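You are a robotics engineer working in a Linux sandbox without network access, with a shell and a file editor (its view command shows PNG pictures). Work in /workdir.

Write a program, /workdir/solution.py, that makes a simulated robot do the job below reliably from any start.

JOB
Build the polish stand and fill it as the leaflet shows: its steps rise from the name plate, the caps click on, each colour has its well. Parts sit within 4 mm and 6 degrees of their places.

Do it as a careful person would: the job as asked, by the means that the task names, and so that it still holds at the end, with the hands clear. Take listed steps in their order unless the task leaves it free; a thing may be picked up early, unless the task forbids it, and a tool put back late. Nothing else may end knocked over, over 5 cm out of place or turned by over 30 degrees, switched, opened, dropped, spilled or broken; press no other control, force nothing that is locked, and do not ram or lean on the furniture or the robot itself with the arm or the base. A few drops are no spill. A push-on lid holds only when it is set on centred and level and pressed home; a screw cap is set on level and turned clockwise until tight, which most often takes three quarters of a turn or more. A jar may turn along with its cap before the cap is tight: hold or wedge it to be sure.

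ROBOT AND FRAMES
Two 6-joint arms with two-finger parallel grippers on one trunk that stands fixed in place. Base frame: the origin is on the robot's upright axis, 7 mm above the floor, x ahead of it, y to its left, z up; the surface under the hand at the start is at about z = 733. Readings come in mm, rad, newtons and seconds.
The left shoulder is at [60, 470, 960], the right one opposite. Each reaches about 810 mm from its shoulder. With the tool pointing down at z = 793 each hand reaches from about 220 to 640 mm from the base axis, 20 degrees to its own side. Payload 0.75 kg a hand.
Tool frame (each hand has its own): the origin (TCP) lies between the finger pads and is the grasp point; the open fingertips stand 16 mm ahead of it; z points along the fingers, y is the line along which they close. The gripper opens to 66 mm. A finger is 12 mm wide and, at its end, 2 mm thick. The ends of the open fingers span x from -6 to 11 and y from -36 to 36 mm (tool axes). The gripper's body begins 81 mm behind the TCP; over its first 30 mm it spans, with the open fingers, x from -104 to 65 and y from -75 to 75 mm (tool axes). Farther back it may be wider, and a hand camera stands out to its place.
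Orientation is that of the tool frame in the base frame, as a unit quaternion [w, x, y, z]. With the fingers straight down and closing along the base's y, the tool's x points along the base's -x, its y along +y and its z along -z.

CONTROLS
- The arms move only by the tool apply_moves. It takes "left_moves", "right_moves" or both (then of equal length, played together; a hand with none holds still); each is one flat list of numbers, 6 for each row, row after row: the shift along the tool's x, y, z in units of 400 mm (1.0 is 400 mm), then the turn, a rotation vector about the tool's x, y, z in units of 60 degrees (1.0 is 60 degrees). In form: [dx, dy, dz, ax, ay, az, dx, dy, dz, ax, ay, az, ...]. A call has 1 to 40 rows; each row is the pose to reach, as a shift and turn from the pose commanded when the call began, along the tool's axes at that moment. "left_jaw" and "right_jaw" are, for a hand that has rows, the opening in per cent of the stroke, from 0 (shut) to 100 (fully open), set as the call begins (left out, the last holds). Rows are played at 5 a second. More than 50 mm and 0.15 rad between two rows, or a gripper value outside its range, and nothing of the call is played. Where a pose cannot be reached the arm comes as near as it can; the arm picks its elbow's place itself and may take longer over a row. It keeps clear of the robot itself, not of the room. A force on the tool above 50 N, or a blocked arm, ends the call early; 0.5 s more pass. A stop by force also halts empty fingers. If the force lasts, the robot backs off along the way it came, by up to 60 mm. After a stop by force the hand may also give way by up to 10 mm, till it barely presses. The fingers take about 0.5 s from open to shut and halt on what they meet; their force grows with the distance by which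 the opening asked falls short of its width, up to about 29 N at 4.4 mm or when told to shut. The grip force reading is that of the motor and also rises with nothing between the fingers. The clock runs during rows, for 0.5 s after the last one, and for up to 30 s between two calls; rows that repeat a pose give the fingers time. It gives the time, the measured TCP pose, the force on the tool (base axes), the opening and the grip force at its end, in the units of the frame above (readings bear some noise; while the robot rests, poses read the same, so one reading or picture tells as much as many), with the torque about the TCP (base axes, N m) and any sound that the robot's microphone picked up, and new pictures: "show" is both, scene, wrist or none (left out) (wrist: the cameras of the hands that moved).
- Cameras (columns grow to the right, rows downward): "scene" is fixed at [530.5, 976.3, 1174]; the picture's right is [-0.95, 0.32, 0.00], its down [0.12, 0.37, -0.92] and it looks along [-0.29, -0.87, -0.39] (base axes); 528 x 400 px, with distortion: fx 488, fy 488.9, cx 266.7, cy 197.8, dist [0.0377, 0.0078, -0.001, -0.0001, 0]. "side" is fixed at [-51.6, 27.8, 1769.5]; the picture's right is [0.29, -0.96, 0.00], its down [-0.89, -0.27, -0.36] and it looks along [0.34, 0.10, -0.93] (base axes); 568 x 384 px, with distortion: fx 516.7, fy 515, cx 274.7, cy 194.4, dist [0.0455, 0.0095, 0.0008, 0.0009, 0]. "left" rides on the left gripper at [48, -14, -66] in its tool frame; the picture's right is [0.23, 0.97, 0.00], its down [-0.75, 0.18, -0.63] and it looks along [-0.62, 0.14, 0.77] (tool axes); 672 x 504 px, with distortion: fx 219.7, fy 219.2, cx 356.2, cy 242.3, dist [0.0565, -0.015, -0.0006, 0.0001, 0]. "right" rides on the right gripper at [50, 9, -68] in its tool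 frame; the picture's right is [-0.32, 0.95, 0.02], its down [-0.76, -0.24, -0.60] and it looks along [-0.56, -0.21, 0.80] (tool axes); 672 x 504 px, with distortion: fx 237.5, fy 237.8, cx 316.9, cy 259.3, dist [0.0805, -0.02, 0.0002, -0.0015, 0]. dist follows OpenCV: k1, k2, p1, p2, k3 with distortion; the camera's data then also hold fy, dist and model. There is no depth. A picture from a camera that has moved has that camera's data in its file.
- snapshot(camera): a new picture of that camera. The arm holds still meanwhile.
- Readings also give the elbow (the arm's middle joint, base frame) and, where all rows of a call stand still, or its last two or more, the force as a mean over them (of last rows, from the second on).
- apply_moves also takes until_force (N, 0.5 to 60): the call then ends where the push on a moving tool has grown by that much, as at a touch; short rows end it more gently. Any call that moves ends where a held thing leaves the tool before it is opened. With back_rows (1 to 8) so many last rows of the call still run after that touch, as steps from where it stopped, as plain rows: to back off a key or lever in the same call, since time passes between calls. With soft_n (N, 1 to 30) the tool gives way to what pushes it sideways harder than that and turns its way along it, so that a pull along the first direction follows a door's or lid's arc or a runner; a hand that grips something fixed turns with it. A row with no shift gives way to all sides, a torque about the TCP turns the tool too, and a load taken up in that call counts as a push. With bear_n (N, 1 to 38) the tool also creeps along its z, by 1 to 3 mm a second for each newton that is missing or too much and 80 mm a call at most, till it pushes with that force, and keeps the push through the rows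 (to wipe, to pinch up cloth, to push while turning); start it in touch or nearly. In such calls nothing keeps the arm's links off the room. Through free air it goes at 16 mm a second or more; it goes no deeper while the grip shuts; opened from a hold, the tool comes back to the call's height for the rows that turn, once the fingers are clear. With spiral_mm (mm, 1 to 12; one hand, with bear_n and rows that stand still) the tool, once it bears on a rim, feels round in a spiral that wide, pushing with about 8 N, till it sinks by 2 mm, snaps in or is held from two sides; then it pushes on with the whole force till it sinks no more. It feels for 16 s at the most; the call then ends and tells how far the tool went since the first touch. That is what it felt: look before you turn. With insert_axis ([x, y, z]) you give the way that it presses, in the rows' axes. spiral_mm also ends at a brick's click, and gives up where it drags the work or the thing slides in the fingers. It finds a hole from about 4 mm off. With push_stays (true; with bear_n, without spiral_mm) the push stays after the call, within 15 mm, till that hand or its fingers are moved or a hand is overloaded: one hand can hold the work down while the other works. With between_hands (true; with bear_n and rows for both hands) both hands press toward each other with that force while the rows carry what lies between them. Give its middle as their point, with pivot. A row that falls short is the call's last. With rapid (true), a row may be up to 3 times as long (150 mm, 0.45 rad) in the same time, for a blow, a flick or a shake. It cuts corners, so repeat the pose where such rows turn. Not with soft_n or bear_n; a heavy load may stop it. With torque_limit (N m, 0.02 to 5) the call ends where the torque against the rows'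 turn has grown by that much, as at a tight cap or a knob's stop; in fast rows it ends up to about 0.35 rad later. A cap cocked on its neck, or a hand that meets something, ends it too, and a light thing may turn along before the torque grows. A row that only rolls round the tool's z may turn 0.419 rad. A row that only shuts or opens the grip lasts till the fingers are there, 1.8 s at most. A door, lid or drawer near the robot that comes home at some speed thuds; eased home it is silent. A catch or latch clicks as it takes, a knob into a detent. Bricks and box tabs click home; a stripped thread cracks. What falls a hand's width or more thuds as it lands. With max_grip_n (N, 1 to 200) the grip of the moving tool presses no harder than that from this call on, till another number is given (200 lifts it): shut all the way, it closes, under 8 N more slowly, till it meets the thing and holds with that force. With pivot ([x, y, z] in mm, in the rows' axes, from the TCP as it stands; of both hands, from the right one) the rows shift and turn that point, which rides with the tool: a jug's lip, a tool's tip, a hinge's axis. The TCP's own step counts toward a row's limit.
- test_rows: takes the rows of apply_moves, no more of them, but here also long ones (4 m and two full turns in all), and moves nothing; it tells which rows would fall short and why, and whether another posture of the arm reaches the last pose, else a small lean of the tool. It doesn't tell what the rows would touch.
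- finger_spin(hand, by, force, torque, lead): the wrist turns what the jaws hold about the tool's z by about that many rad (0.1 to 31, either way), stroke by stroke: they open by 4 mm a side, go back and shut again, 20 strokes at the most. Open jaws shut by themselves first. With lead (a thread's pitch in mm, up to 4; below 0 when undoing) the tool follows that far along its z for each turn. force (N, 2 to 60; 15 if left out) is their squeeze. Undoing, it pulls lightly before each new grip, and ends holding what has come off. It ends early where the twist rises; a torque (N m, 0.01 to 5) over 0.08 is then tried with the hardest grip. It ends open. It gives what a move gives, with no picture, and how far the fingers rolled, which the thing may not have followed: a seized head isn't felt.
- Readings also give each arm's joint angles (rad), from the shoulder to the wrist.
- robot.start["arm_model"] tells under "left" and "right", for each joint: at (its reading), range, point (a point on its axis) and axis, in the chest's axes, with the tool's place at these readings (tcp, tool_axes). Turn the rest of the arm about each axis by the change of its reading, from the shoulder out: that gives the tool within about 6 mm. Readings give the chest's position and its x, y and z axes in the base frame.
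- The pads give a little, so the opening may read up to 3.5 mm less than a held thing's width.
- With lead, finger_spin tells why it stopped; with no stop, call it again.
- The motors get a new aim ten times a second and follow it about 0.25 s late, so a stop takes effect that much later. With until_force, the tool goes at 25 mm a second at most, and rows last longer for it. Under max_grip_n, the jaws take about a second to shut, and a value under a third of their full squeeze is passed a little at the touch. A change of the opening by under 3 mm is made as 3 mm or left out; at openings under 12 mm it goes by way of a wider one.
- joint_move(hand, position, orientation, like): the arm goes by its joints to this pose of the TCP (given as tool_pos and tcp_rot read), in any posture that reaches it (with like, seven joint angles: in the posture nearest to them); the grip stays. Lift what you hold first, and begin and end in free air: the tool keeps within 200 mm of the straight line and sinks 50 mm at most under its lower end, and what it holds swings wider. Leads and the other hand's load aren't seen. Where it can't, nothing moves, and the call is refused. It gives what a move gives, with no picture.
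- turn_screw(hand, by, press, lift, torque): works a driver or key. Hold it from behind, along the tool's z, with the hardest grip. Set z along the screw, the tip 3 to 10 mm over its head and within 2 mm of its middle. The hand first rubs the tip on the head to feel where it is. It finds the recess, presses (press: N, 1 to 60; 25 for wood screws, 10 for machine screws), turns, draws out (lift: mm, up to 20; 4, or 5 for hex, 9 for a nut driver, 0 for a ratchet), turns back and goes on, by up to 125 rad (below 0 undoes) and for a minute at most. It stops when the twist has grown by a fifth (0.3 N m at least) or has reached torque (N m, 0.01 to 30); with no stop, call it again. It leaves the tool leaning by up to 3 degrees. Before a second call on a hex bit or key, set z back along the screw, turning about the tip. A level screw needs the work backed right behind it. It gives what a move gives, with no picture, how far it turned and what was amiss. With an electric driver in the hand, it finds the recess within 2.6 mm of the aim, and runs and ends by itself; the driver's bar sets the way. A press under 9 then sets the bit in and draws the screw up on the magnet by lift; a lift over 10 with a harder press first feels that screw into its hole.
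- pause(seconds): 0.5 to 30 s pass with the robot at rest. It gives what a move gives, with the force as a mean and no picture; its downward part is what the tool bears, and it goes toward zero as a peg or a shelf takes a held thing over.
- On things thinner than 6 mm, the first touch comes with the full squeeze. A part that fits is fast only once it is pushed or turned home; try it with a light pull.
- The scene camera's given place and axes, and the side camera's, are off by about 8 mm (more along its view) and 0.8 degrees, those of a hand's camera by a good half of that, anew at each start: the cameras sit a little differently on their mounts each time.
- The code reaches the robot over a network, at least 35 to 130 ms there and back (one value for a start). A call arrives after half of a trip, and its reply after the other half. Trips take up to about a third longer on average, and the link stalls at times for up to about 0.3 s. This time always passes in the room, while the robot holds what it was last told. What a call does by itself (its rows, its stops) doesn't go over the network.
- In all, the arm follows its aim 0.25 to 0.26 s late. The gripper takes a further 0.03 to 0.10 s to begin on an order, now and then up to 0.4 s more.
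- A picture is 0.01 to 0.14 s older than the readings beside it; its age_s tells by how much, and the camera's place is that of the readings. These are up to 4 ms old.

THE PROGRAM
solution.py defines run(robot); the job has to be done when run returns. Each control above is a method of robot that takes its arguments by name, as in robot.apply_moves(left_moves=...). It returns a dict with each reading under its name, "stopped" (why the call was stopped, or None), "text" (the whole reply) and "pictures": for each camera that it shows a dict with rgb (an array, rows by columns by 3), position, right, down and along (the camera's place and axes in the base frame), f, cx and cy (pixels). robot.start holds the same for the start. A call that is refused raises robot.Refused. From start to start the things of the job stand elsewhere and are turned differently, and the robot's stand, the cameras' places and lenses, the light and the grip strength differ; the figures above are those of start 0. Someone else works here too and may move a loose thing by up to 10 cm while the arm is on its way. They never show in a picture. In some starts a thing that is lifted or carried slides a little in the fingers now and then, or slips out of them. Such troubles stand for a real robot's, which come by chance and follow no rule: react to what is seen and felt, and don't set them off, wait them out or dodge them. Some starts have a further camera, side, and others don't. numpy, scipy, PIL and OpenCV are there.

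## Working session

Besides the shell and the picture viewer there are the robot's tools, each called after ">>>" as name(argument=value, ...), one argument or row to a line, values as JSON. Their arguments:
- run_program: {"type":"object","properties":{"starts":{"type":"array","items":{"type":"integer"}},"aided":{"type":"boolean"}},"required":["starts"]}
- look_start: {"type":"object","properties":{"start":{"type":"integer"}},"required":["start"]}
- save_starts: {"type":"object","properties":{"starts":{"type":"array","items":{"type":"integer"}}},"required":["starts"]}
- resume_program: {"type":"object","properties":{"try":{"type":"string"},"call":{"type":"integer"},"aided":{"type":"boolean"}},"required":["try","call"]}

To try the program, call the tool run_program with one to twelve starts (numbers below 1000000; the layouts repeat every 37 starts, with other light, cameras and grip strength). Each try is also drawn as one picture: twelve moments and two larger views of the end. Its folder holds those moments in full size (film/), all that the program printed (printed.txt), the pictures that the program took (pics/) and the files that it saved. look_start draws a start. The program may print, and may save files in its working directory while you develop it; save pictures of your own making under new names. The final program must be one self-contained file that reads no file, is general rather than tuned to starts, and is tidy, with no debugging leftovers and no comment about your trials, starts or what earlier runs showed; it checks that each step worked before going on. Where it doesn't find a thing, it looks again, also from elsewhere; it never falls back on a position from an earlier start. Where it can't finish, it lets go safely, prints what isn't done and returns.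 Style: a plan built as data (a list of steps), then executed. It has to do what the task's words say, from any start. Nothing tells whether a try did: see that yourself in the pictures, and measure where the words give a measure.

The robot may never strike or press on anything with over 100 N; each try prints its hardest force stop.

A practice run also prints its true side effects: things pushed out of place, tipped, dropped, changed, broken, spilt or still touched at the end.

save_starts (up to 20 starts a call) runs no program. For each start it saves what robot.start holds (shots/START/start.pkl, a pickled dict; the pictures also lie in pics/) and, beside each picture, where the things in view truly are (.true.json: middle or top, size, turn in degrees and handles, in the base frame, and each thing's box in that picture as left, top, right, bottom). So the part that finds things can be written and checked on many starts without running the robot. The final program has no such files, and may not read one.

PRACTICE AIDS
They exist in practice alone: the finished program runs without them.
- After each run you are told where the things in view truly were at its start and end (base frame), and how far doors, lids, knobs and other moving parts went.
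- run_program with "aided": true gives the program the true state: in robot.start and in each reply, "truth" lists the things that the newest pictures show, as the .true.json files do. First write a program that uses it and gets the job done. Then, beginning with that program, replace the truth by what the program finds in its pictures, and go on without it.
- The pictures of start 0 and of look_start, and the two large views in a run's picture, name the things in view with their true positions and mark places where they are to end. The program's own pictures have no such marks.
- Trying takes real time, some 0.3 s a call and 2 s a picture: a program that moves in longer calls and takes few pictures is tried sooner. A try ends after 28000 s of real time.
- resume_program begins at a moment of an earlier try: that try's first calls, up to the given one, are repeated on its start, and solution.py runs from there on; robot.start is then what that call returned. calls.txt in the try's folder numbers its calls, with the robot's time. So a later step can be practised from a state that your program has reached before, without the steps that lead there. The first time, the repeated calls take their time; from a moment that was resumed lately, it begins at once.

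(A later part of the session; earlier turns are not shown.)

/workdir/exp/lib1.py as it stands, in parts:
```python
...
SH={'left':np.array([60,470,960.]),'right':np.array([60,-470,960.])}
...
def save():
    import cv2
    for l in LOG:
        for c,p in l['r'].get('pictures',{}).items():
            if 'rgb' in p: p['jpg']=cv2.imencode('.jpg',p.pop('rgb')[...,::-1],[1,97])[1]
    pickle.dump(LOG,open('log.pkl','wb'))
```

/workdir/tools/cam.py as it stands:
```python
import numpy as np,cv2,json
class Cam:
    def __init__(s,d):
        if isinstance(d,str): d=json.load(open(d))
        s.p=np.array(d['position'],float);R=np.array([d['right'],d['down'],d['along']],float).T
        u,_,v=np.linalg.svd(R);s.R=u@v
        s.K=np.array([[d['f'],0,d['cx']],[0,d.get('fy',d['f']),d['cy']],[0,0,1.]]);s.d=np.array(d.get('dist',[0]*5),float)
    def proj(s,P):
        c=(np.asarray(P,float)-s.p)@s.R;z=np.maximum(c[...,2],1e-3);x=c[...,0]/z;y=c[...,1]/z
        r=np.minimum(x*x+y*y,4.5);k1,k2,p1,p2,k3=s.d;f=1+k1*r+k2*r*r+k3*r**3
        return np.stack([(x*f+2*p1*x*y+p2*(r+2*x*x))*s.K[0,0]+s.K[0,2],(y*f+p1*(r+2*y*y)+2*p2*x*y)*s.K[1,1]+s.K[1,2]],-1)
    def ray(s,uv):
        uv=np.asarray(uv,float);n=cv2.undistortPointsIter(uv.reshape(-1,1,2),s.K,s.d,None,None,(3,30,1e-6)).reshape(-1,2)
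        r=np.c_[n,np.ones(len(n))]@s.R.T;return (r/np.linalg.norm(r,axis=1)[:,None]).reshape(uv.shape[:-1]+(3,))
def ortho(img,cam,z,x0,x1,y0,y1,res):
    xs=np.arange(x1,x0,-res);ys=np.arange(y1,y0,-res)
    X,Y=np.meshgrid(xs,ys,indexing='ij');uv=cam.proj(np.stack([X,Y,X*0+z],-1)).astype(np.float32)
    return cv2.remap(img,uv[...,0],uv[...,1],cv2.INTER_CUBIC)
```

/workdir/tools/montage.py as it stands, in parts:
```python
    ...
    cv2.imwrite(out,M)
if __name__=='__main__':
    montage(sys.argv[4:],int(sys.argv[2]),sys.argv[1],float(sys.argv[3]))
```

>>> run_program(
  starts=[1,4,7,13,19,27],
  aided=true,
)

```text
start 1: the program ran to its end; ended at 108 s after 80 calls; force stops 0; side effects: none; picture: runs/005_start1/film.png
truly, at the start (base frame, mm): stepped side middle [482.0, 308.0, 806.0], turned 97.0 degrees; stepped side middle [491.0, 244.0, 806.0], turned 94.0 degrees; bamboo shelf middle [315.0, 409.0, 758.0], turned -6.0 degrees; gel polish bottle middle [507.0, -53.0, 785.0], turned 149.0 degrees; gel polish bottle middle [440.0, -235.0, 776.0], turned -25.0 degrees; gel polish bottle middle [603.0, 105.0, 785.0], turned 132.0 degrees; bamboo shelf middle [343.0, 119.0, 758.0], turned 102.0 degrees; gel polish bottle middle [462.0, -83.0, 785.0], turned 66.0 degrees; gel polish bottle middle [582.0, -263.0, 755.0], turned 16.0 degrees; gel polish bottle middle [621.0, -24.0, 785.0], turned -86.0 degrees; bamboo shelf middle [395.0, -114.0, 758.0], turned 95.0 degrees; gel polish bottle middle [612.0, -86.0, 785.0], turned -117.0 degrees; gel polish bottle middle [506.0, -235.0, 776.0], turned -26.0 degrees; gel polish bottle middle [437.0, -31.0, 785.0], turned 124.0 degrees; peg cap middle [495.0, 353.0, 758.0],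 turned 66.0 degrees; peg cap middle [522.0, 494.0, 748.0], turned -71.0 degrees
truly, at the end (base frame, mm): stepped side middle [482.0, 308.0, 806.0], turned 97.0 degrees; stepped side middle [491.0, 244.0, 806.0], turned 94.0 degrees; bamboo shelf middle [315.0, 409.0, 758.0], turned -6.0 degrees; gel polish bottle middle [507.0, -53.0, 785.0], turned 149.0 degrees; gel polish bottle middle [440.0, -235.0, 776.0], turned -25.0 degrees; gel polish bottle middle [603.0, 105.0, 785.0], turned 132.0 degrees; bamboo shelf middle [343.0, 119.0, 758.0], turned 102.0 degrees; gel polish bottle middle [462.0, -83.0, 785.0], turned 66.0 degrees; gel polish bottle middle [582.0, -263.0, 755.0], turned 16.0 degrees; gel polish bottle middle [621.0, -24.0, 785.0], turned -86.0 degrees; bamboo shelf middle [395.0, -114.0, 758.0], turned 95.0 degrees; gel polish bottle middle [612.0, -86.0, 785.0], turned -117.0 degrees; gel polish bottle middle [506.0, -235.0, 776.0], turned -26.0 degrees; gel polish bottle middle [437.0, -31.0, 785.0], turned 124.0 degrees; peg cap middle [495.0, 353.0, 758.0], turned 66.0 degrees; peg cap middle [522.0, 494.0, 748.0], turned -71.0 degrees
.2] [-0.2  0.9 -0.3] F [13.7, 12.0, 2.0] op 65.9 0.0 None  t 83.8 1.4
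62 cal right cmd [ 409.5 -122.4  958.7] err [-2.5 -0.3  1.3] [ 0.5 -0.1 -0.1] F [-12.9, -13.1, -3.5] op 65.9 0.1 None  t 84.8 1.3
63 cal right cmd [343.4 -66.6 998.3] err [-1.8  2.7 -7.6] [-0.8  0.7 -0. ] F [9.8, 14.6, 2.6] op 65.9 0.0 None  t 85.9 1.5
64 cal right cmd [ 306.2 -115.1  971.2] err [ 0.7  1.9 -5.1] [-0.5  0.1  0.1] F [8.8, 12.4, -0.3] op 65.9 0.3 None  t 87.3 1.6
65 cal right cmd [ 329.5 -100.   971. ] err [-0.3 -2.2  1.5] [ 0.2 -0.3  0.1] F [-9.6, -12.2, -3.4] op 65.9 0.1 None  t 88.5 1.4
66 cal right cmd [317.4 -32.  966.9] err [-4.2 -0.1 -0.6] [-0.3  0.   0.2] F [-7.8, -13.1, -2.0] op 65.9 0.1 None  t 89.4 1.2
67 cal right cmd [ 332.7 -173.1  973.5] err [ 1.6  0.9 -2.6] [-0.5  0.4 -0.3] F [11.3, 10.7, 0.4] op 65.9 0.0 None  t 90.6 1.3
68 cal right cmd [350.4 -70.3 990.3] err [-2.4 -3.8  3. ] [-0.2  0.4  0.2] F [-6.3, -10.7, -2.1] op 65.9 0.0 None  t 91.8 1.4
69 cal right cmd [ 305.3 -142.3  952.6] err [ 2.8  1.  -2.5] [-0.6  0.2  0.1] F [7.5, 11.3, 0.8] op 65.9 0.0 None  t 93.0 1.4
70 cal right cmd [ 310.5 -123.3  961.1] err [ 0.5 -2.1  1.7] [ 0.2 -0.2  0. ] F [-7.4, -11.0, -3.2] op 65.9 0.0 None  t 93.9 1.2
71 cal right cmd [ 463.7 -130.7 1002.9] err [ 0.  -2.7  3.4] [ 0.  -0.  -0.2] F [-17.0, -14.5, -7.3] op 65.9 0.1 None  t 95.5 1.6
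72 cal right cmd [ 326.3  -55.5 1015.5] err [-2.4  0.3 -9.2] [-0.9  0.6  0.1] F [3.6, 4.8, -4.1] op 65.9 0.1 None  t 96.7 1.4
73 cal right cmd [283.8   4.1 947.7] err [-2.3  0.7  5.6] [ 0.3 -0.2  0.4] F [-1.1, -3.1, 2.5] op 65.9 0.1 None  t 97.9 1.4
74 cal right cmd [362.2 -45.7 951. ] err [ 1.8 -0.8 -8.9] [-0.8  0.5  0.4] F [14.2, 12.9, -0.7] op 65.9 0.1 None  t 99.4 1.5
75 cal right cmd [424.4   7.1 936. ] err [-0.5  1.4  2. ] [0.1 0.1 0.1] F [-12.9, -15.8, -2.8] op 65.9 0.0 None  t 100.8 1.5
76 cal right cmd [ 449.4 -112.9  942.8] err [  0.7   1.2 -10.5] [-0.4  0.7 -0.2] F [19.8, 16.3, -0.3] op 65.9 0.0 None  t 102.2 1.5
77 cal right cmd [ 321.3 -148.7  925.3] err [-1.2  3.  -3.1] [-0.6  0.3  0. ] F [8.2, 10.1, -1.0] op 65.9 0.1 None  t 103.5 1.5
78 base right cmd [364.6 -96.5 929.5] err [-1.   0.1  1.6] [ 0.  -0.1 -0.3] F [-9.4, -10.2, -2.4] op 65.9 0.2 None  t 105.7 1.5
79 base right cmd [370. -90. 930.] err [-0.7 -0.3  2. ] [-0.  -0.3 -0.1] F [-10.3, -12.4, -4.2] op 65.9 0.1 None  t 106.6 1.2
80  right cmd [ 330. -470. 1060.] err [ 0.9  0.1 -5.2] [ 1.   0.8 -0.2] F [2.1, 0.0, -3.5] op 65.9 0.1 None  t 108.2 1.0
T1 1799145825.2527487

start 4: the program ran to its end; ended at 111 s after 80 calls; force stops 0; side effects: none; picture: runs/005_start4/film.png
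truly, at the start (base frame, mm): stepped side middle [459.0, 106.0, 805.0], turned 96.0 degrees; stepped side middle [464.0, 60.0, 805.0], turned 96.0 degrees; bamboo shelf middle [297.0, 171.0, 757.0], turned -60.0 degrees; gel polish bottle middle [507.0, -299.0, 784.0], turned -170.0 degrees; gel polish bottle middle [526.0, -448.0, 774.0], turned 25.0 degrees; gel polish bottle middle [626.0, -137.0, 753.0], turned 92.0 degrees; bamboo shelf middle [332.0, -55.0, 757.0], turned 94.0 degrees; gel polish bottle middle [435.0, -269.0, 784.0], turned -172.0 degrees; gel polish bottle middle [481.0, -246.0, 784.0], turned 39.0 degrees; gel polish bottle middle [564.0, -330.0, 784.0], turned -58.0 degrees; bamboo shelf middle [380.0, -301.0, 757.0], turned 106.0 degrees; gel polish bottle middle [626.0, -408.0, 774.0], turned -101.0 degrees; gel polish bottle middle [632.0, -209.0, 754.0], turned -81.0 degrees; gel polish bottle middle [556.0, -244.0, 784.0], turned 134.0 degrees; peg cap middle [338.0, 187.0, 756.0], turned 145.0 degrees; peg cap middle [499.0, 293.0, 747.0], turned -175.0 degrees
truly, at the end (base frame, mm): stepped side middle [459.0, 106.0, 805.0], turned 96.0 degrees; stepped side middle [464.0, 60.0, 805.0], turned 96.0 degrees; bamboo shelf middle [297.0, 171.0, 757.0], turned -60.0 degrees; gel polish bottle middle [507.0, -299.0, 784.0], turned -170.0 degrees; gel polish bottle middle [526.0, -448.0, 774.0], turned 25.0 degrees; gel polish bottle middle [626.0, -137.0, 753.0], turned 92.0 degrees; bamboo shelf middle [332.0, -55.0, 757.0], turned 94.0 degrees; gel polish bottle middle [435.0, -269.0, 784.0], turned -172.0 degrees; gel polish bottle middle [481.0, -246.0, 784.0], turned 39.0 degrees; gel polish bottle middle [564.0, -330.0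, 784.0], turned -58.0 degrees; bamboo shelf middle [380.0, -301.0, 757.0], turned 106.0 degrees; gel polish bottle middle [626.0, -408.0, 774.0], turned -101.0 degrees; gel polish bottle middle [632.0, -209.0, 754.0], turned -81.0 degrees; gel polish bottle middle [556.0, -244.0, 784.0], turned 134.0 degrees; peg cap middle [338.0, 187.0, 756.0], turned 145.0 degrees; peg cap middle [499.0, 293.0, 747.0], turned -175.0 degrees
[-0.7  0.7 -0. ] F [14.4, 13.0, 1.8] op 66.0 0.1 None  t 86.0 1.4
62 cal right cmd [ 409.5 -122.4  958.7] err [-2.5  3.4 -1.5] [-0.1 -0.2  0.2] F [-13.1, -12.8, -3.8] op 66.0 0.1 None  t 87.0 1.2
63 cal right cmd [343.4 -66.6 998.3] err [  0.7   4.5 -10.5] [-1.5  0.   0.1] F [9.1, 15.2, 3.1] op 66.0 0.0 None  t 88.3 1.5
64 cal right cmd [ 306.2 -115.1  971.2] err [ 1.1  1.6 -7. ] [-0.9 -0.4  0.3] F [8.8, 12.9, 1.6] op 66.0 0.0 None  t 89.7 1.5
65 cal right cmd [ 329.5 -100.   971. ] err [-0.6 -1.   0. ] [-0.2 -0.8  0.2] F [-9.8, -12.5, -4.4] op 66.0 0.1 None  t 90.9 1.3
66 cal right cmd [317.4 -32.  966.9] err [-2.4 -2.9 -1.1] [-0.7 -0.2  0.2] F [-8.8, -14.2, -2.7] op 66.0 0.1 None  t 91.9 1.2
67 cal right cmd [ 332.7 -173.1  973.5] err [ 1.4 -2.8 -4. ] [-0.8  0.1  0.1] F [10.0, 10.2, 1.3] op 66.0 0.1 None  t 93.1 1.4
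68 cal right cmd [350.4 -70.3 990.3] err [-1.5 -3.3 -1.8] [-0.6  0.1  0.4] F [-7.6, -11.5, -3.5] op 66.0 0.2 None  t 94.3 1.4
69 cal right cmd [ 305.3 -142.3  952.6] err [ 1.1  1.  -5. ] [-0.9 -0.   0.4] F [9.0, 11.5, 1.6] op 66.0 0.1 None  t 95.5 1.4
70 cal right cmd [ 310.5 -123.3  961.1] err [ 0.1 -2.3  0.3] [-0.3 -0.3 -0.2] F [-7.7, -10.9, -3.7] op 66.0 0.0 None  t 96.5 1.2
71 cal right cmd [ 463.7 -130.7 1002.9] err [ 2.3 -3.1  1.8] [-0.5 -0.1  0.3] F [-18.4, -15.1, -6.4] op 66.0 0.0 None  t 98.1 1.7
72 cal right cmd [ 326.3  -55.5 1015.5] err [ -0.3   3.2 -11.3] [-1.2  0.2  0.2] F [3.9, 6.2, -1.9] op 66.0 0.1 None  t 99.4 1.4
73 cal right cmd [283.8   4.1 947.7] err [-0.8 -0.   4.2] [-0.1 -0.4  0.3] F [0.7, 4.0, 4.9] op 66.0 0.0 None  t 100.6 1.3
74 cal right cmd [362.2 -45.7 951. ] err [  1.6  -1.2 -10. ] [-1.2  0.1  0.2] F [12.9, 12.4, 0.7] op 66.0 0.0 None  t 102.2 1.6
75 cal right cmd [424.4   7.1 936. ] err [ 0.9 -0.9 -0.9] [-0.5 -0.   0. ] F [2.5, 1.2, 1.9] op 66.0 0.2 None  t 103.7 1.5
76 cal right cmd [ 449.4 -112.9  942.8] err [  5.6  -0.5 -12.9] [-0.9  0.5  0.1] F [20.8, 16.5, -0.1] op 66.0 0.1 None  t 105.1 1.6
77 cal right cmd [ 321.3 -148.7  925.3] err [ 5.1  1.3 -3. ] [-0.8  0.2 -0.1] F [8.7, 9.2, -1.2] op 66.0 0.1 None  t 106.5 1.5
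78 base right cmd [364.6 -96.5 929.5] err [ 0.5 -1.5 -0.8] [-0.6 -0.4 -0.4] F [-9.6, -11.0, -3.6] op 66.0 0.1 None  t 108.7 1.4
79 base right cmd [370. -90. 930.] err [ 0.5 -0.9 -0.1] [-0.2 -0.5 -0.2] F [-10.0, -10.2, -1.3] op 66.0 0.1 None  t 109.7 1.2
80  right cmd [ 330. -470. 1060.] err [-2.  -0.3 -3.7] [ 0.6 -0.3 -0.2] F [8.6, -0.3, 3.6] op 66.0 0.1 None  t 111.3 1.2
T1 1799145872.1294231

start 7: the program ran to its end; ended at 110 s after 80 calls; force stops 0; side effects: none; picture: runs/005_start7/film.png
truly, at the start (base frame, mm): stepped side middle [557.0, 314.0, 807.0], turned 84.0 degrees; stepped side middle [552.0, 267.0, 807.0], turned 84.0 degrees; bamboo shelf middle [425.0, 359.0, 757.0], turned 84.0 degrees; gel polish bottle middle [626.0, 18.0, 785.0], turned 6.0 degrees; gel polish bottle middle [470.0, -273.0, 755.0], turned 174.0 degrees; gel polish bottle middle [571.0, -83.0, 785.0], turned -49.0 degrees; bamboo shelf middle [405.0, 154.0, 757.0], turned 80.0 degrees; gel polish bottle middle [594.0, -201.0, 785.0], turned -134.0 degrees; gel polish bottle middle [546.0, -29.0, 785.0], turned 89.0 degrees; gel polish bottle middle [456.0, -43.0, 785.0], turned 72.0 degrees; bamboo shelf middle [378.0, -63.0, 757.0], turned 83.0 degrees; gel polish bottle middle [676.0, 95.0, 762.0], turned -49.0 degrees; gel polish bottle middle [459.0, -95.0, 785.0], turned -160.0 degrees; gel polish bottle middle [510.0, -67.0, 785.0], turned 172.0 degrees; peg cap middle [497.0, 437.0, 757.0], turned 161.0 degrees; peg cap middle [444.0, 522.0, 747.0], turned 175.0 degrees
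truly, at the end (base frame, mm): stepped side middle [557.0, 314.0, 807.0], turned 84.0 degrees; stepped side middle [552.0, 267.0, 807.0], turned 84.0 degrees; bamboo shelf middle [425.0, 359.0, 757.0], turned 84.0 degrees; gel polish bottle middle [626.0, 18.0, 785.0], turned 6.0 degrees; gel polish bottle middle [470.0, -273.0, 755.0], turned 174.0 degrees; gel polish bottle middle [571.0, -83.0, 785.0], turned -49.0 degrees; bamboo shelf middle [405.0, 154.0, 757.0], turned 80.0 degrees; gel polish bottle middle [594.0, -201.0, 785.0], turned -134.0 degrees; gel polish bottle middle [546.0, -29.0, 785.0], turned 89.0 degrees; gel polish bottle middle [456.0, -43.0, 785.0], turned 72.0 degrees; bamboo shelf middle [378.0, -63.0, 757.0], turned 83.0 degrees; gel polish bottle middle [676.0, 95.0, 762.0], turned -49.0 degrees; gel polish bottle middle [459.0, -95.0, 785.0], turned -160.0 degrees; gel polish bottle middle [510.0, -67.0, 785.0], turned 172.0 degrees; peg cap middle [497.0, 437.0, 757.0], turned 161.0 degrees; peg cap middle [444.0, 522.0, 747.0], turned 175.0 degrees
6  997.7] err [-0.4  3.7 -7. ] [0.2 0.8 0.1] F [12.0, 11.0, 0.5] op 66.0 0.1 None  t 84.6 1.5
62 cal right cmd [ 409.5 -122.4  958.7] err [-2.8  0.4  4.3] [0.6 0.2 0.2] F [-10.2, -10.3, -2.7] op 66.0 0.1 None  t 85.6 1.2
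63 cal right cmd [343.4 -66.6 998.3] err [-2.9  0.8 -5.6] [-0.5  0.7  0.1] F [7.7, 13.5, 2.2] op 66.0 0.1 None  t 86.8 1.5
64 cal right cmd [ 306.2 -115.1  971.2] err [-1.3  0.7 -5.3] [-0.7  0.3  0.1] F [7.5, 11.2, 0.2] op 66.0 0.0 None  t 88.2 1.5
65 cal right cmd [ 329.5 -100.   971. ] err [-0.5 -0.2  2.6] [ 0.4 -0.6  0. ] F [-7.7, -11.0, -2.7] op 66.0 0.1 None  t 89.3 1.3
66 cal right cmd [317.4 -32.  966.9] err [-4.5  1.6  4.8] [-0.   0.3 -0.1] F [-6.5, -12.7, -1.6] op 66.0 0.1 None  t 90.3 1.2
67 cal right cmd [ 332.7 -173.1  973.5] err [-1.9  2.6 -1.7] [-0.3  0.6 -0.1] F [8.7, 9.3, 0.7] op 66.0 0.2 None  t 91.5 1.4
68 cal right cmd [350.4 -70.3 990.3] err [-2.   0.2  3.7] [ 0.   0.2 -0. ] F [-4.9, -7.0, -0.8] op 66.0 0.0 None  t 92.7 1.5
69 cal right cmd [ 305.3 -142.3  952.6] err [-0.6  4.2 -4.4] [-0.4  0.2  0.2] F [6.7, 10.0, 0.1] op 66.0 0.1 None  t 93.8 1.3
70 cal right cmd [ 310.5 -123.3  961.1] err [-2.3  2.9  1.3] [0.3 0.  0.3] F [-5.8, -8.7, -2.6] op 66.0 0.0 None  t 94.8 1.2
71 cal right cmd [ 463.7 -130.7 1002.9] err [-1.1 -0.3  3.5] [ 0.4  0.1 -0.1] F [0.6, 0.1, 1.1] op 66.0 0.0 None  t 96.4 1.8
72 cal right cmd [ 326.3  -55.5 1015.5] err [-0.9 -0.7 -6.1] [-0.9  0.9  0.2] F [1.1, 1.9, -4.8] op 66.0 0.1 None  t 97.6 1.4
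73 cal right cmd [283.8   4.1 947.7] err [-1.9 -0.   4.4] [ 0.3 -0.3  0.3] F [0.3, 2.2, 3.2] op 66.0 0.0 None  t 99.0 1.5
74 cal right cmd [362.2 -45.7 951. ] err [ 1.3 -3.3 -6.8] [-0.8  0.7  0.2] F [12.3, 11.3, -0.4] op 66.0 0.0 None  t 100.5 1.6
75 cal right cmd [424.4   7.1 936. ] err [ 0.  -0.3  2.6] [0.3 0.1 0.1] F [-12.8, -17.6, -3.0] op 66.0 0.0 None  t 101.9 1.4
76 cal right cmd [ 449.4 -112.9  942.8] err [-0.6 -2.  -9.1] [-0.3  0.6  0.1] F [17.2, 13.8, 0.4] op 66.0 0.1 None  t 103.5 1.6
77 cal right cmd [ 321.3 -148.7  925.3] err [-0.4  0.7 -2.2] [-0.2  0.7  0.2] F [7.0, 9.0, 0.3] op 66.0 0.1 None  t 104.8 1.5
78 base right cmd [364.6 -96.5 929.5] err [-1.5  0.3  2.3] [ 0.1 -0.2 -0.3] F [-8.8, -9.2, -2.0] op 66.0 0.0 None  t 107.0 1.4
79 base right cmd [370. -90. 930.] err [-1.7  0.   3.4] [ 0.3 -0.2 -0.2] F [-9.9, -10.6, -1.5] op 66.0 0.0 None  t 107.9 1.1
80  right cmd [ 330. -470. 1060.] err [ 4.4 -1.  -1.2] [ 1.4  0.9 -0.1] F [1.4, -0.3, -5.8] op 66.0 0.1 None  t 109.5 1.0
T1 1799145827.9533944

start 13: the program ran to its end; ended at 112 s after 80 calls; force stops 0; side effects: none; picture: runs/005_start13/film.png
truly, at the start (base frame, mm): stepped side middle [492.0, 229.0, 801.0], turned -94.0 degrees; stepped side middle [489.0, 185.0, 801.0], turned 86.0 degrees; bamboo shelf middle [385.0, 260.0, 755.0], turned 83.0 degrees; gel polish bottle middle [527.0, -119.0, 781.0], turned 67.0 degrees; gel polish bottle middle [574.0, -277.0, 772.0], turned -48.0 degrees; gel polish bottle middle [473.0, -79.0, 781.0], turned 28.0 degrees; bamboo shelf middle [360.0, 65.0, 755.0], turned 77.0 degrees; gel polish bottle middle [404.0, -172.0, 781.0], turned -14.0 degrees; gel polish bottle middle [359.0, -294.0, 772.0], turned 6.0 degrees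; gel polish bottle middle [565.0, -12.0, 781.0], turned -82.0 degrees; bamboo shelf middle [357.0, -136.0, 755.0], turned 81.0 degrees; gel polish bottle middle [460.0, -169.0, 781.0], turned 10.0 degrees; gel polish bottle middle [556.0, -151.0, 781.0], turned -121.0 degrees; gel polish bottle middle [428.0, -236.0, 781.0], turned -64.0 degrees; peg cap middle [462.0, 325.0, 755.0], turned 99.0 degrees; peg cap middle [428.0, 278.0, 755.0], turned 132.0 degrees
truly, at the end (base frame, mm): stepped side middle [492.0, 229.0, 801.0], turned -94.0 degrees; stepped side middle [489.0, 185.0, 801.0], turned 86.0 degrees; bamboo shelf middle [385.0, 260.0, 755.0], turned 83.0 degrees; gel polish bottle middle [527.0, -119.0, 781.0], turned 67.0 degrees; gel polish bottle middle [574.0, -277.0, 772.0], turned -48.0 degrees; gel polish bottle middle [473.0, -79.0, 781.0], turned 28.0 degrees; bamboo shelf middle [360.0, 65.0, 755.0], turned 77.0 degrees; gel polish bottle middle [404.0, -172.0, 781.0], turned -14.0 degrees; gel polish bottle middle [359.0, -294.0, 772.0], turned 6.0 degrees; gel polish bottle middle [565.0, -12.0, 781.0], turned -82.0 degrees; bamboo shelf middle [357.0, -136.0, 755.0], turned 81.0 degrees; gel polish bottle middle [460.0, -169.0, 781.0], turned 10.0 degrees; gel polish bottle middle [556.0, -151.0, 781.0], turned -121.0 degrees; gel polish bottle middle [428.0, -236.0, 781.0], turned -64.0 degrees; peg cap middle [462.0, 325.0, 755.0], turned 99.0 degrees; peg cap middle [428.0, 278.0, 755.0], turned 132.0 degrees
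err [ 2.9  0.8 -9. ] [-0.3  1.1 -0. ] F [11.8, 11.6, 2.8] op 66.0 0.1 None  t 86.7 1.4
62 cal right cmd [ 409.5 -122.4  958.7] err [0.4 3.  1.4] [0.1 0.1 0.4] F [-11.2, -11.8, -3.5] op 66.0 0.0 None  t 87.7 1.3
63 cal right cmd [343.4 -66.6 998.3] err [ 0.6  6.  -4.9] [-1.   0.7  0.3] F [8.2, 13.1, 1.9] op 66.0 0.0 None  t 88.9 1.6
64 cal right cmd [ 306.2 -115.1  971.2] err [ 0.6  2.9 -4. ] [-0.7  0.3  0.2] F [7.3, 11.6, 0.7] op 66.0 0.2 None  t 90.3 1.7
65 cal right cmd [ 329.5 -100.   971. ] err [-0.4 -0.4  3.7] [-0.  -0.4  0.2] F [-9.0, -10.5, -3.2] op 66.0 0.1 None  t 91.5 1.5
66 cal right cmd [317.4 -32.  966.9] err [-4.9 -0.9  3.3] [-0.2  0.2  0.1] F [-6.4, -11.4, -1.3] op 66.0 0.0 None  t 92.5 1.3
67 cal right cmd [ 332.7 -173.1  973.5] err [-3.2  1.4 -6.9] [-0.4  0.6  0.1] F [9.8, 10.4, 1.0] op 66.0 0.1 None  t 93.7 1.4
68 cal right cmd [350.4 -70.3 990.3] err [-5.6 -6.3  1.3] [0.  0.1 0.3] F [-6.9, -9.4, -1.7] op 66.0 0.0 None  t 95.0 1.5
69 cal right cmd [ 305.3 -142.3  952.6] err [-0.6 -2.9 -5.1] [-0.7  0.3  0.1] F [7.4, 10.1, 0.6] op 66.0 0.1 None  t 96.2 1.5
70 cal right cmd [ 310.5 -123.3  961.1] err [-0.3 -5.5  0.2] [ 0.1 -0.3  0. ] F [-6.4, -9.1, -2.5] op 66.0 0.0 None  t 97.2 1.3
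71 cal right cmd [ 463.7 -130.7 1002.9] err [3.6 0.6 3.7] [ 0.1  0.2 -0. ] F [-16.9, -12.2, -6.8] op 66.0 0.0 None  t 98.8 1.6
72 cal right cmd [ 326.3  -55.5 1015.5] err [ 1.5  5.  -7.7] [-1.   0.8  0.4] F [6.3, 8.4, -2.3] op 66.0 0.1 None  t 100.0 1.4
73 cal right cmd [283.8   4.1 947.7] err [-0.   2.8  5.3] [ 0.3 -0.3  0.3] F [0.9, 1.6, 4.2] op 66.0 0.0 None  t 101.2 1.4
74 cal right cmd [362.2 -45.7 951. ] err [ 1.5 -0.7 -9.2] [-1.1  0.7  0.3] F [12.6, 11.6, -1.5] op 66.0 0.1 None  t 102.8 1.7
75 cal right cmd [424.4   7.1 936. ] err [0.7 2.1 2.8] [ 0.1 -0.   0.1] F [-12.2, -15.4, -3.4] op 66.0 0.0 None  t 104.6 1.7
76 cal right cmd [ 449.4 -112.9  942.8] err [  2.7   0.7 -11.7] [-0.7  0.8 -0.2] F [18.3, 14.7, 0.7] op 66.0 0.0 None  t 106.0 1.6
77 cal right cmd [ 321.3 -148.7  925.3] err [-1.5 -0.8 -7.6] [-0.3  0.6  0. ] F [7.7, 8.2, -0.3] op 66.0 0.1 None  t 107.4 1.5
78 base right cmd [364.6 -96.5 929.5] err [-1.2  0.4  0.9] [-0.1 -0.2 -0.2] F [-8.5, -10.2, -1.1] op 66.0 0.1 None  t 109.6 1.4
79 base right cmd [370. -90. 930.] err [-0.6  0.4  1.6] [-0.1  0.  -0.5] F [-9.7, -10.5, -1.8] op 66.0 0.0 None  t 110.6 1.2
80  right cmd [ 330. -470. 1060.] err [ 0.8  0.1 -7. ] [ 1.1  1.1 -0.5] F [1.5, -0.4, -5.7] op 66.0 0.1 None  t 112.2 1.1
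T1 1799145820.8080826

start 19: the program ran to its end; ended at 113 s after 80 calls; force stops 0; side effects: none; picture: runs/005_start19/film.png
truly, at the start (base frame, mm): stepped side middle [452.0, 330.0, 804.0], turned 95.0 degrees; stepped side middle [456.0, 284.0, 804.0], turned 95.0 degrees; bamboo shelf middle [298.0, 368.0, 757.0], turned 109.0 degrees; gel polish bottle middle [537.0, 12.0, 783.0], turned 121.0 degrees; gel polish bottle middle [415.0, -209.0, 774.0], turned -80.0 degrees; gel polish bottle middle [403.0, -11.0, 783.0], turned -174.0 degrees; bamboo shelf middle [331.0, 130.0, 757.0], turned 94.0 degrees; gel polish bottle middle [508.0, -47.0, 783.0], turned 45.0 degrees; gel polish bottle middle [668.0, -146.0, 753.0], turned -84.0 degrees; gel polish bottle middle [569.0, 47.0, 783.0], turned -46.0 degrees; bamboo shelf middle [363.0, -85.0, 757.0], turned -81.0 degrees; gel polish bottle middle [681.0, -72.0, 753.0], turned 99.0 degrees; gel polish bottle middle [544.0, -244.0, 754.0], turned 6.0 degrees; gel polish bottle middle [610.0, 127.0, 753.0], turned -91.0 degrees; peg cap middle [347.0, 405.0, 756.0], turned 164.0 degrees; peg cap middle [534.0, 454.0, 756.0], turned 73.0 degrees
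truly, at the end (base frame, mm): stepped side middle [452.0, 330.0, 804.0], turned 95.0 degrees; stepped side middle [456.0, 284.0, 804.0], turned 95.0 degrees; bamboo shelf middle [298.0, 368.0, 757.0], turned 109.0 degrees; gel polish bottle middle [537.0, 12.0, 783.0], turned 121.0 degrees; gel polish bottle middle [415.0, -209.0, 774.0], turned -80.0 degrees; gel polish bottle middle [403.0, -11.0, 783.0], turned -174.0 degrees; bamboo shelf middle [331.0, 130.0, 757.0], turned 94.0 degrees; gel polish bottle middle [508.0, -47.0, 783.0], turned 45.0 degrees; gel polish bottle middle [668.0, -146.0, 753.0], turned -84.0 degrees; gel polish bottle middle [569.0, 47.0, 783.0], turned -46.0 degrees; bamboo shelf middle [363.0, -85.0, 757.0], turned -81.0 degrees; gel polish bottle middle [681.0, -72.0, 753.0], turned 99.0 degrees; gel polish bottle middle [544.0, -244.0, 754.0], turned 6.0 degrees; gel polish bottle middle [610.0, 127.0, 753.0], turned -91.0 degrees; peg cap middle [347.0, 405.0, 756.0], turned 164.0 degrees; peg cap middle [534.0, 454.0, 756.0], turned 73.0 degrees
 -8.5] [-0.   0.9 -0.3] F [14.3, 13.2, 2.4] op 66.0 0.1 None  t 87.0 1.5
62 cal right cmd [ 409.5 -122.4  958.7] err [-1.3  0.5  1.6] [0.1 0.1 0.4] F [-10.1, -11.1, -3.7] op 66.0 0.0 None  t 88.0 1.3
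63 cal right cmd [343.4 -66.6 998.3] err [-2.   1.8 -7.5] [-0.7  0.7  0.2] F [8.8, 14.8, 2.0] op 66.0 0.1 None  t 89.2 1.3
64 cal right cmd [ 306.2 -115.1  971.2] err [ 0.4  1.8 -4.8] [-0.6  0.1  0.2] F [8.7, 13.2, 0.3] op 66.0 0.1 None  t 90.7 1.6
65 cal right cmd [ 329.5 -100.   971. ] err [-1.2 -0.9  1.2] [ 0.2 -0.3  0.2] F [-11.2, -12.4, -4.7] op 66.0 0.0 None  t 91.9 1.3
66 cal right cmd [317.4 -32.  966.9] err [-3.9 -1.7  1.6] [-0.2  0.2  0.3] F [-8.0, -13.2, -2.5] op 66.0 0.1 None  t 92.9 1.2
67 cal right cmd [ 332.7 -173.1  973.5] err [ 0.5  0.3 -3.8] [-0.3  0.5 -0. ] F [9.8, 11.3, 1.4] op 66.0 0.0 None  t 94.1 1.4
68 cal right cmd [350.4 -70.3 990.3] err [-3.4 -1.1 -0.9] [-0.2  0.4  0.2] F [-8.2, -11.2, -2.2] op 66.0 0.2 None  t 95.3 1.5
69 cal right cmd [ 305.3 -142.3  952.6] err [ 0.7  2.2 -5. ] [-0.5  0.2  0.2] F [8.8, 11.1, -0.2] op 66.0 0.0 None  t 96.6 1.4
70 cal right cmd [ 310.5 -123.3  961.1] err [-0.4 -0.8  0.9] [ 0.1 -0.1  0. ] F [-7.2, -11.8, -3.8] op 66.0 0.0 None  t 97.6 1.2
71 cal right cmd [ 463.7 -130.7 1002.9] err [ 1.4 -0.8  2.3] [0.2 0.2 0.2] F [-18.6, -15.7, -7.9] op 66.0 0.0 None  t 99.2 1.6
72 cal right cmd [ 326.3  -55.5 1015.5] err [ -0.7   2.  -10.4] [-0.8  0.6  0.2] F [3.5, 7.6, -2.4] op 66.0 0.1 None  t 100.4 1.4
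73 cal right cmd [283.8   4.1 947.7] err [-0.3  3.   5.4] [ 0.6 -0.4  0.6] F [0.3, 1.4, 4.5] op 66.0 0.1 None  t 101.7 1.3
74 cal right cmd [362.2 -45.7 951. ] err [ 1.1 -0.6 -8.5] [-1.1  0.3  0.3] F [13.7, 13.3, 0.1] op 66.0 0.0 None  t 103.3 1.5
75 cal right cmd [424.4   7.1 936. ] err [-1.   0.9  2. ] [0.2 0.  0.3] F [-15.3, -20.7, -4.3] op 66.0 0.0 None  t 104.8 1.4
76 cal right cmd [ 449.4 -112.9  942.8] err [  2.1   0.7 -11.4] [-0.6  0.7  0.1] F [19.4, 16.7, 0.1] op 66.0 0.2 None  t 106.2 1.5
77 cal right cmd [ 321.3 -148.7  925.3] err [ 0.3  0.2 -3.8] [-0.3  0.5  0.1] F [8.4, 10.0, -1.6] op 66.0 0.0 None  t 107.6 1.4
78 base right cmd [364.6 -96.5 929.5] err [-2.2  0.1  0.8] [ 0.  -0.3 -0.2] F [-9.9, -10.8, -2.5] op 66.0 0.0 None  t 109.8 1.4
79 base right cmd [370. -90. 930.] err [-1.2 -0.1  1.8] [-0.  -0.3 -0. ] F [-10.7, -13.5, -2.0] op 66.0 0.1 None  t 110.8 1.2
80  right cmd [ 330. -470. 1060.] err [ 1.4  0.  -5.9] [ 1.1  0.9 -0. ] F [2.5, -0.7, -4.0] op 66.0 0.1 None  t 112.5 1.1
T1 1799145850.9841778

start 27: the program ran to its end; ended at 109 s after 80 calls; force stops 0; side effects: none; picture: runs/005_start27/film.png
truly, at the start (base frame, mm): stepped side middle [533.0, 159.0, 805.0], turned 84.0 degrees; stepped side middle [528.0, 113.0, 805.0], turned 84.0 degrees; bamboo shelf middle [406.0, 220.0, 757.0], turned 87.0 degrees; gel polish bottle middle [656.0, -123.0, 769.0], turned 83.0 degrees; gel polish bottle middle [521.0, -397.0, 774.0], turned -24.0 degrees; gel polish bottle middle [646.0, 30.0, 774.0], turned 86.0 degrees; bamboo shelf middle [393.0, -6.0, 757.0], turned -101.0 degrees; gel polish bottle middle [579.0, -381.0, 774.0], turned -47.0 degrees; gel polish bottle middle [581.0, -222.0, 784.0], turned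 -64.0 degrees; gel polish bottle middle [647.0, -183.0, 770.0], turned 34.0 degrees; bamboo shelf middle [365.0, -203.0, 757.0], turned -87.0 degrees; gel polish bottle middle [548.0, -290.0, 784.0], turned 3.0 degrees; gel polish bottle middle [557.0, -205.0, 784.0], turned 177.0 degrees; gel polish bottle middle [523.0, -182.0, 784.0], turned -83.0 degrees; peg cap middle [528.0, 270.0, 756.0], turned -149.0 degrees; peg cap middle [329.0, -80.0, 747.0], turned -11.0 degrees
truly, at the end (base frame, mm): stepped side middle [533.0, 159.0, 805.0], turned 84.0 degrees; stepped side middle [528.0, 113.0, 805.0], turned 84.0 degrees; bamboo shelf middle [406.0, 220.0, 757.0], turned 87.0 degrees; gel polish bottle middle [656.0, -123.0, 769.0], turned 83.0 degrees; gel polish bottle middle [521.0, -397.0, 774.0], turned -24.0 degrees; gel polish bottle middle [646.0, 30.0, 774.0], turned 86.0 degrees; bamboo shelf middle [393.0, -6.0, 757.0], turned -101.0 degrees; gel polish bottle middle [579.0, -381.0, 774.0], turned -47.0 degrees; gel polish bottle middle [581.0, -222.0, 784.0], turned -64.0 degrees; gel polish bottle middle [647.0, -183.0, 770.0], turned 34.0 degrees; bamboo shelf middle [365.0, -203.0, 757.0], turned -87.0 degrees; gel polish bottle middle [548.0, -290.0, 784.0], turned 3.0 degrees; gel polish bottle middle [557.0, -205.0, 784.0], turned 177.0 degrees; gel polish bottle middle [523.0, -182.0, 784.0], turned -83.0 degrees; peg cap middle [528.0, 270.0, 756.0], turned -149.0 degrees; peg cap middle [329.0, -80.0, 747.0], turned -11.0 degrees
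3.1] [-0.3  0.8 -0.3] F [13.8, 12.3, 1.4] op 66.0 0.0 None  t 84.6 1.3
62 cal right cmd [ 409.5 -122.4  958.7] err [-0.6 -0.4  3.8] [0.1 0.2 0.3] F [-12.9, -14.1, -3.8] op 66.0 0.0 None  t 85.6 1.1
63 cal right cmd [343.4 -66.6 998.3] err [-0.2  1.7 -4.3] [-0.7  0.8  0.2] F [9.5, 14.7, 2.3] op 66.0 0.0 None  t 86.7 1.3
64 cal right cmd [ 306.2 -115.1  971.2] err [ 0.7  1.5 -2.6] [-0.5  0.1  0.5] F [6.2, 8.8, -1.0] op 66.0 0.1 None  t 88.1 1.4
65 cal right cmd [ 329.5 -100.   971. ] err [-0.3 -1.9  2.7] [ 0.1 -0.1  0.2] F [-10.1, -12.6, -2.9] op 66.0 0.1 None  t 89.2 1.2
66 cal right cmd [317.4 -32.  966.9] err [-0.6 -0.6  1.1] [-0.3  0.4  0.2] F [-7.3, -14.7, -2.6] op 66.0 0.0 None  t 90.2 1.1
67 cal right cmd [ 332.7 -173.1  973.5] err [ 3.5  3.2 -5.4] [-0.5  0.3  0.1] F [10.4, 12.0, 1.8] op 66.0 0.0 None  t 91.4 1.4
68 cal right cmd [350.4 -70.3 990.3] err [-0.4 -0.4  0.4] [-0.3  0.4  0. ] F [-8.1, -11.2, -1.8] op 66.0 0.1 None  t 92.6 1.4
69 cal right cmd [ 305.3 -142.3  952.6] err [ 0.3  2.6 -3.6] [-0.6  0.  -0. ] F [8.6, 11.3, 0.7] op 66.0 0.1 None  t 93.7 1.4
70 cal right cmd [ 310.5 -123.3  961.1] err [-3.  -0.6  0.7] [ 0.1 -0.1  0.4] F [-8.2, -11.0, -3.6] op 66.0 0.1 None  t 94.7 1.2
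71 cal right cmd [ 463.7 -130.7 1002.9] err [-0.5 -1.  -1. ] [0.3 0.  0.1] F [-18.1, -15.7, -7.3] op 66.0 0.0 None  t 96.3 1.7
72 cal right cmd [ 326.3  -55.5 1015.5] err [ -1.9   1.4 -10.8] [-0.9  0.8  0.4] F [-1.9, -2.4, -6.7] op 66.0 0.1 None  t 97.4 1.3
73 cal right cmd [283.8   4.1 947.7] err [-5.4  3.6  4.5] [ 0.  -0.3  0.3] F [-2.2, -5.3, 1.1] op 66.0 0.1 None  t 98.6 1.4
74 cal right cmd [362.2 -45.7 951. ] err [ 3.6  1.3 -7.5] [-0.7  0.4  0.3] F [13.5, 13.1, 0.9] op 66.0 0.1 None  t 100.2 1.6
75 cal right cmd [424.4   7.1 936. ] err [ 2.   2.7 -6.7] [-0.3  0.4  0.1] F [13.3, 18.2, 1.9] op 66.0 0.1 None  t 101.8 1.6
76 cal right cmd [ 449.4 -112.9  942.8] err [  0.6  -0.7 -14.9] [-1.   1.2  0. ] F [0.0, -0.1, -5.8] op 66.0 0.1 None  t 103.1 1.5
77 cal right cmd [ 321.3 -148.7  925.3] err [-1.   3.8 -9.3] [-0.6  0.3  0.2] F [7.2, 10.6, -1.2] op 66.0 0.1 None  t 104.5 1.5
78 base right cmd [364.6 -96.5 929.5] err [-1.5 -0.7  1.3] [-0.1 -0.2 -0.2] F [-10.1, -11.2, -2.9] op 66.0 0.1 None  t 106.7 1.3
79 base right cmd [370. -90. 930.] err [-2.  -0.4  0.2] [-0.4 -0.1 -0.3] F [-10.5, -13.3, -3.8] op 66.0 0.0 None  t 107.6 1.1
80  right cmd [ 330. -470. 1060.] err [-0.9  4.3 -6.3] [ 1.   1.1 -0.1] F [0.1, -0.7, -7.1] op 66.0 0.0 None  t 109.2 1.0
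T1 1799145871.204879
```

```bash
cd /workdir; ls runs; grep -H '^T[01]' runs/*/printed.txt
```

```text
002_start1
004_start0
005_start1
005_start13
005_start19
005_start27
005_start4
005_start7
runs/005_start1/printed.txt:T0 1799145706.6364455
runs/005_start1/printed.txt:T1 1799145825.2527487
runs/005_start13/printed.txt:T0 1799145699.841148
runs/005_start13/printed.txt:T1 1799145820.8080826
runs/005_start19/printed.txt:T0 1799145728.771168
runs/005_start19/printed.txt:T1 1799145850.9841778
runs/005_start27/printed.txt:T0 1799145752.1682074
runs/005_start27/printed.txt:T1 1799145871.204879
runs/005_start4/printed.txt:T0 1799145750.8815644
runs/005_start4/printed.txt:T1 1799145872.1294231
runs/005_start7/printed.txt:T0 1799145707.715897
runs/005_start7/printed.txt:T1 1799145827.9533944
```

```bash
cd /workdir
cat > tools/ba.py <<'E'
import sys,pickle,numpy as np,cv2
sys.path[:0]=['tools','exp']
from cam import *;from lib1 import *
import scipy.sparse as sp, scipy.sparse.linalg as spl
def skew(v):
    z=np.zeros(len(v));return np.stack([np.stack([z,-v[:,2],v[:,1]],1),np.stack([v[:,2],z,-v[:,0]],1),np.stack([-v[:,1],v[:,0],z],1)],1)
def load(d):
    V=[]
    for l in pickle.load(open(d+'/log.pkl','rb')):
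        p=l['r'].get('pictures',{}).get(l['hand'])
        if p: V.append(dict(l,img=cv2.imdecode(p['jpg'],1),cam=Cam(p)))
    return V
def run(d):
    V=load(d);sift=cv2.SIFT_create(contrastThreshold=0.015)
    masks={}
    for n in SH:
        g=np.percentile([v['img'].max(2) for v in V if v['hand']==n and v['tag']=='cal'],80,axis=0)
        masks[n]=cv2.erode((g>110).astype(np.uint8),np.ones((13,13)))
    for v in V:
        k,de=sift.detectAndCompute(cv2.cvtColor(v['img'],6),masks[v['hand']]);de=np.sqrt(de/de.sum(1,keepdims=True))
        v['uv']=np.array([x.pt for x in k])-0.25;v['de']=de;v['w']=v['cam'].ray(v['uv']);v['b']=v['w']@v['cam'].R
    off=np.cumsum([0]+[len(v['uv']) for v in V]);E=[]
    for i,a in enumerate(V):
        for j in range(i):
            b=V[j];S=a['de']@b['de'].T;m=S.argmax(1);s1=S.max(1);mut=S.argmax(0)[m]==np.arange(len(m));S[np.arange(len(m)),m]=0
            ok=np.nonzero(mut&((1-s1)<0.6*(1-S.max(1))))[0]
            if len(ok)<20:continue
            x=a['b'][ok];y=b['b'][m[ok]]
            M,inl=cv2.findEssentialMat(x[:,:2]/x[:,2:],y[:,:2]/y[:,2:],np.eye(3),cv2.USAC_DEFAULT,0.999,1/230)
            if M is None or inl.sum()<15 or inl.mean()<0.4:continue
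            ok=ok[inl.ravel()>0];E.append(np.c_[off[i]+ok,off[j]+m[ok]])
    E=np.concatenate(E);n,lab=sp.csgraph.connected_components(sp.coo_matrix((np.ones(len(E)),E.T),(off[-1],)*2),False)
    vi=np.repeat(np.arange(len(V)),np.diff(off));B=np.concatenate([v['b'] for v in V])
    cnt=np.bincount(lab);u=np.unique(np.c_[lab,vi],axis=0);c2=np.bincount(u[:,0])
    iscal=np.array([v['tag']=='cal' for v in V]);c3=np.bincount(lab,iscal[vi])
    keep=((c2>=3)&(cnt<=c2*1.0)&(c3>=2))[lab];vi=vi[keep];B=B[keep];_,pi=np.unique(lab[keep],return_inverse=True);N=pi.max()+1
    P0=np.array([v['cam'].p for v in V]);R0=np.array([v['cam'].R for v in V]);P=P0.copy();R=R0.copy()
    W=np.einsum('nij,nj->ni',R[vi],B);dep=np.clip((760-P[vi,2])/np.minimum(W[:,2],-1e-3),0,600)
    X=np.stack([np.bincount(pi,(P[vi]+W*dep[:,None])[:,k]) for k in range(3)],1)/np.bincount(pi)[:,None]
    nv=len(V)
    for it,c in enumerate([.1]*6+[.03]*5+[.01]*5+[.003]*8):
        D=X[pi]-P[vi];L=np.linalg.norm(D,axis=1);U=D/L[:,None];W=np.einsum('nij,nj->ni',R[vi],B);r=U-W;e=np.linalg.norm(r,axis=1)
        w=1/(1+(e/c)**2)/.002
        JX=(np.eye(3)-U[:,:,None]*U[:,None])/L[:,None,None];J=np.concatenate([-JX,skew(W),JX],2)*w[:,None,None]
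        col=np.concatenate([vi[:,None]*6+np.arange(6),nv*6+pi[:,None]*3+np.arange(3)],1)
        A=sp.csr_matrix((J.ravel(),(np.repeat(np.arange(len(r)*3),9),np.repeat(col[:,None],3,1).ravel())),(len(r)*3,nv*6+N*3))
        pw=np.r_[np.tile([1/8]*3+[1/.06]*3,nv),np.zeros(N*3)]**2
        pr=np.r_[np.c_[P-P0,Rot.from_matrix(R@R0.transpose(0,2,1)).as_rotvec()].ravel(),np.zeros(N*3)]
        damp=np.r_[np.zeros(nv*6),np.repeat((8/np.linalg.norm(X-P.mean(0),axis=1))**2,3)]
        dx=-spl.spsolve((A.T@A+sp.diags(pw+damp)).tocsc(),A.T@(r*w[:,None]).ravel()+pw*pr,permc_spec='MMD_AT_PLUS_A')
        dc=dx[:nv*6].reshape(-1,6);P+=dc[:,:3];R=Rot.from_rotvec(dc[:,3:]).as_matrix()@R;X+=dx[nv*6:].reshape(-1,3)
    good=np.bincount(vi,e<.005,nv)
    print(d,N,len(e),np.median(e)*230,good.astype(int))
    for v,p,r_,g in zip(V,P,R,good):
        v['P']=p;v['RR']=r_;v['good']=g
        for k in('de','w','b','uv','img'):v.pop(k)
    pickle.dump((V,X),open(d+'/ba.pkl','wb'))
if __name__=='__main__':
    for d in sys.argv[1:]:run(d)
E
time python3 tools/ba.py runs/005_start{1,4,7,13,19,27}
```

```text
runs/005_start1 1869 13110 0.1898855555956688 [104 117  89 122 136 279 182 149 225 221 235  53 287 152  83 141 202 131
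 137  91  26 118  62 109  92  35 242 263 264 261 250 273 240 249 239 244
 241 213 212 247 239 267 260 260 126  82  88  79 133 119 118 117 218 200
 128 257 217 195 209 187 225 210 223 109 110  79  34 110   5  27 140]
runs/005_start4 1816 10546 0.1981993132964397 [ 35  18  55  76  72 276 100 107  88 193 120  61 152  81  22 199 111 132
 205  77 112 114 129  62   9   3 111 102  99 101  81  94  87 101 101 100
 110 110  99  96 108  98 106  99 152  62  88  84 134  94  28 220 246 336
 263 321 277 186 274 267 276 315 285 187 156  31  65 133 112  72 228]
runs/005_start7 2013 13604 0.17864825464183773 [ 72 107  40  87  88 360  93 100 151 181 232 126 254 116  99 158 210 242
 180  47  42 112  74 146 110  45 226 231 225 217 196 217 226 237 240 210
 220 233 228 231 232 231 235 229  45  71  82  51 168  93  61 183 211 313
 261 378 364 349 405 262 289 284 235  96 108  81  13  90   9  10 150]
runs/005_start13 2033 13623 0.202136957593432 [ 75 122  55 157  88 375  62  87 119 224 228  98 199 171 104 138 160 183
 171  80  94 149  93 107  81  63 222 221 220 190 169 180 173 191 215 234
 210 230 231 234 217 213 219 203  94 121 140 119 220 140  86 143 282 281
 228 278 339 245 260 202 339 238 196  95 113  72  68  98  14  18 150]
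runs/005_start19 2238 16609 0.17635160744077616 [124 177 132 191 222 374 268 307 305 411 376 209 347 334 207 163 169 294
  99  90  51 102  73 157  89  55 333 339 332 344 346 332 331 320 321 301
 300 296 304 314 311 326 333 333  58  58  79  55  94 103 120 119 276 272
 169 276 252 222 293 168 284 185 150  95 161 111  32 117   7  22 102]
runs/005_start27 1993 13175 0.19342910407661315 [ 93  96 108  93  93 303  32 111  68 209 187 145 153 129 150 205 138 126
 186 139 166 172 178 100  92  44 192 204 197 188 170 161 183 200 193 188
 188 172 188 190 185 202 198 197  89  80  96  87 156  89  59 194 234 341
 223 319 323 267 241 314 322 272 283 116  99  41  46  73  35  15 234]
real	7m36.563s
user	12m22.767s
sys	0m6.249s
```

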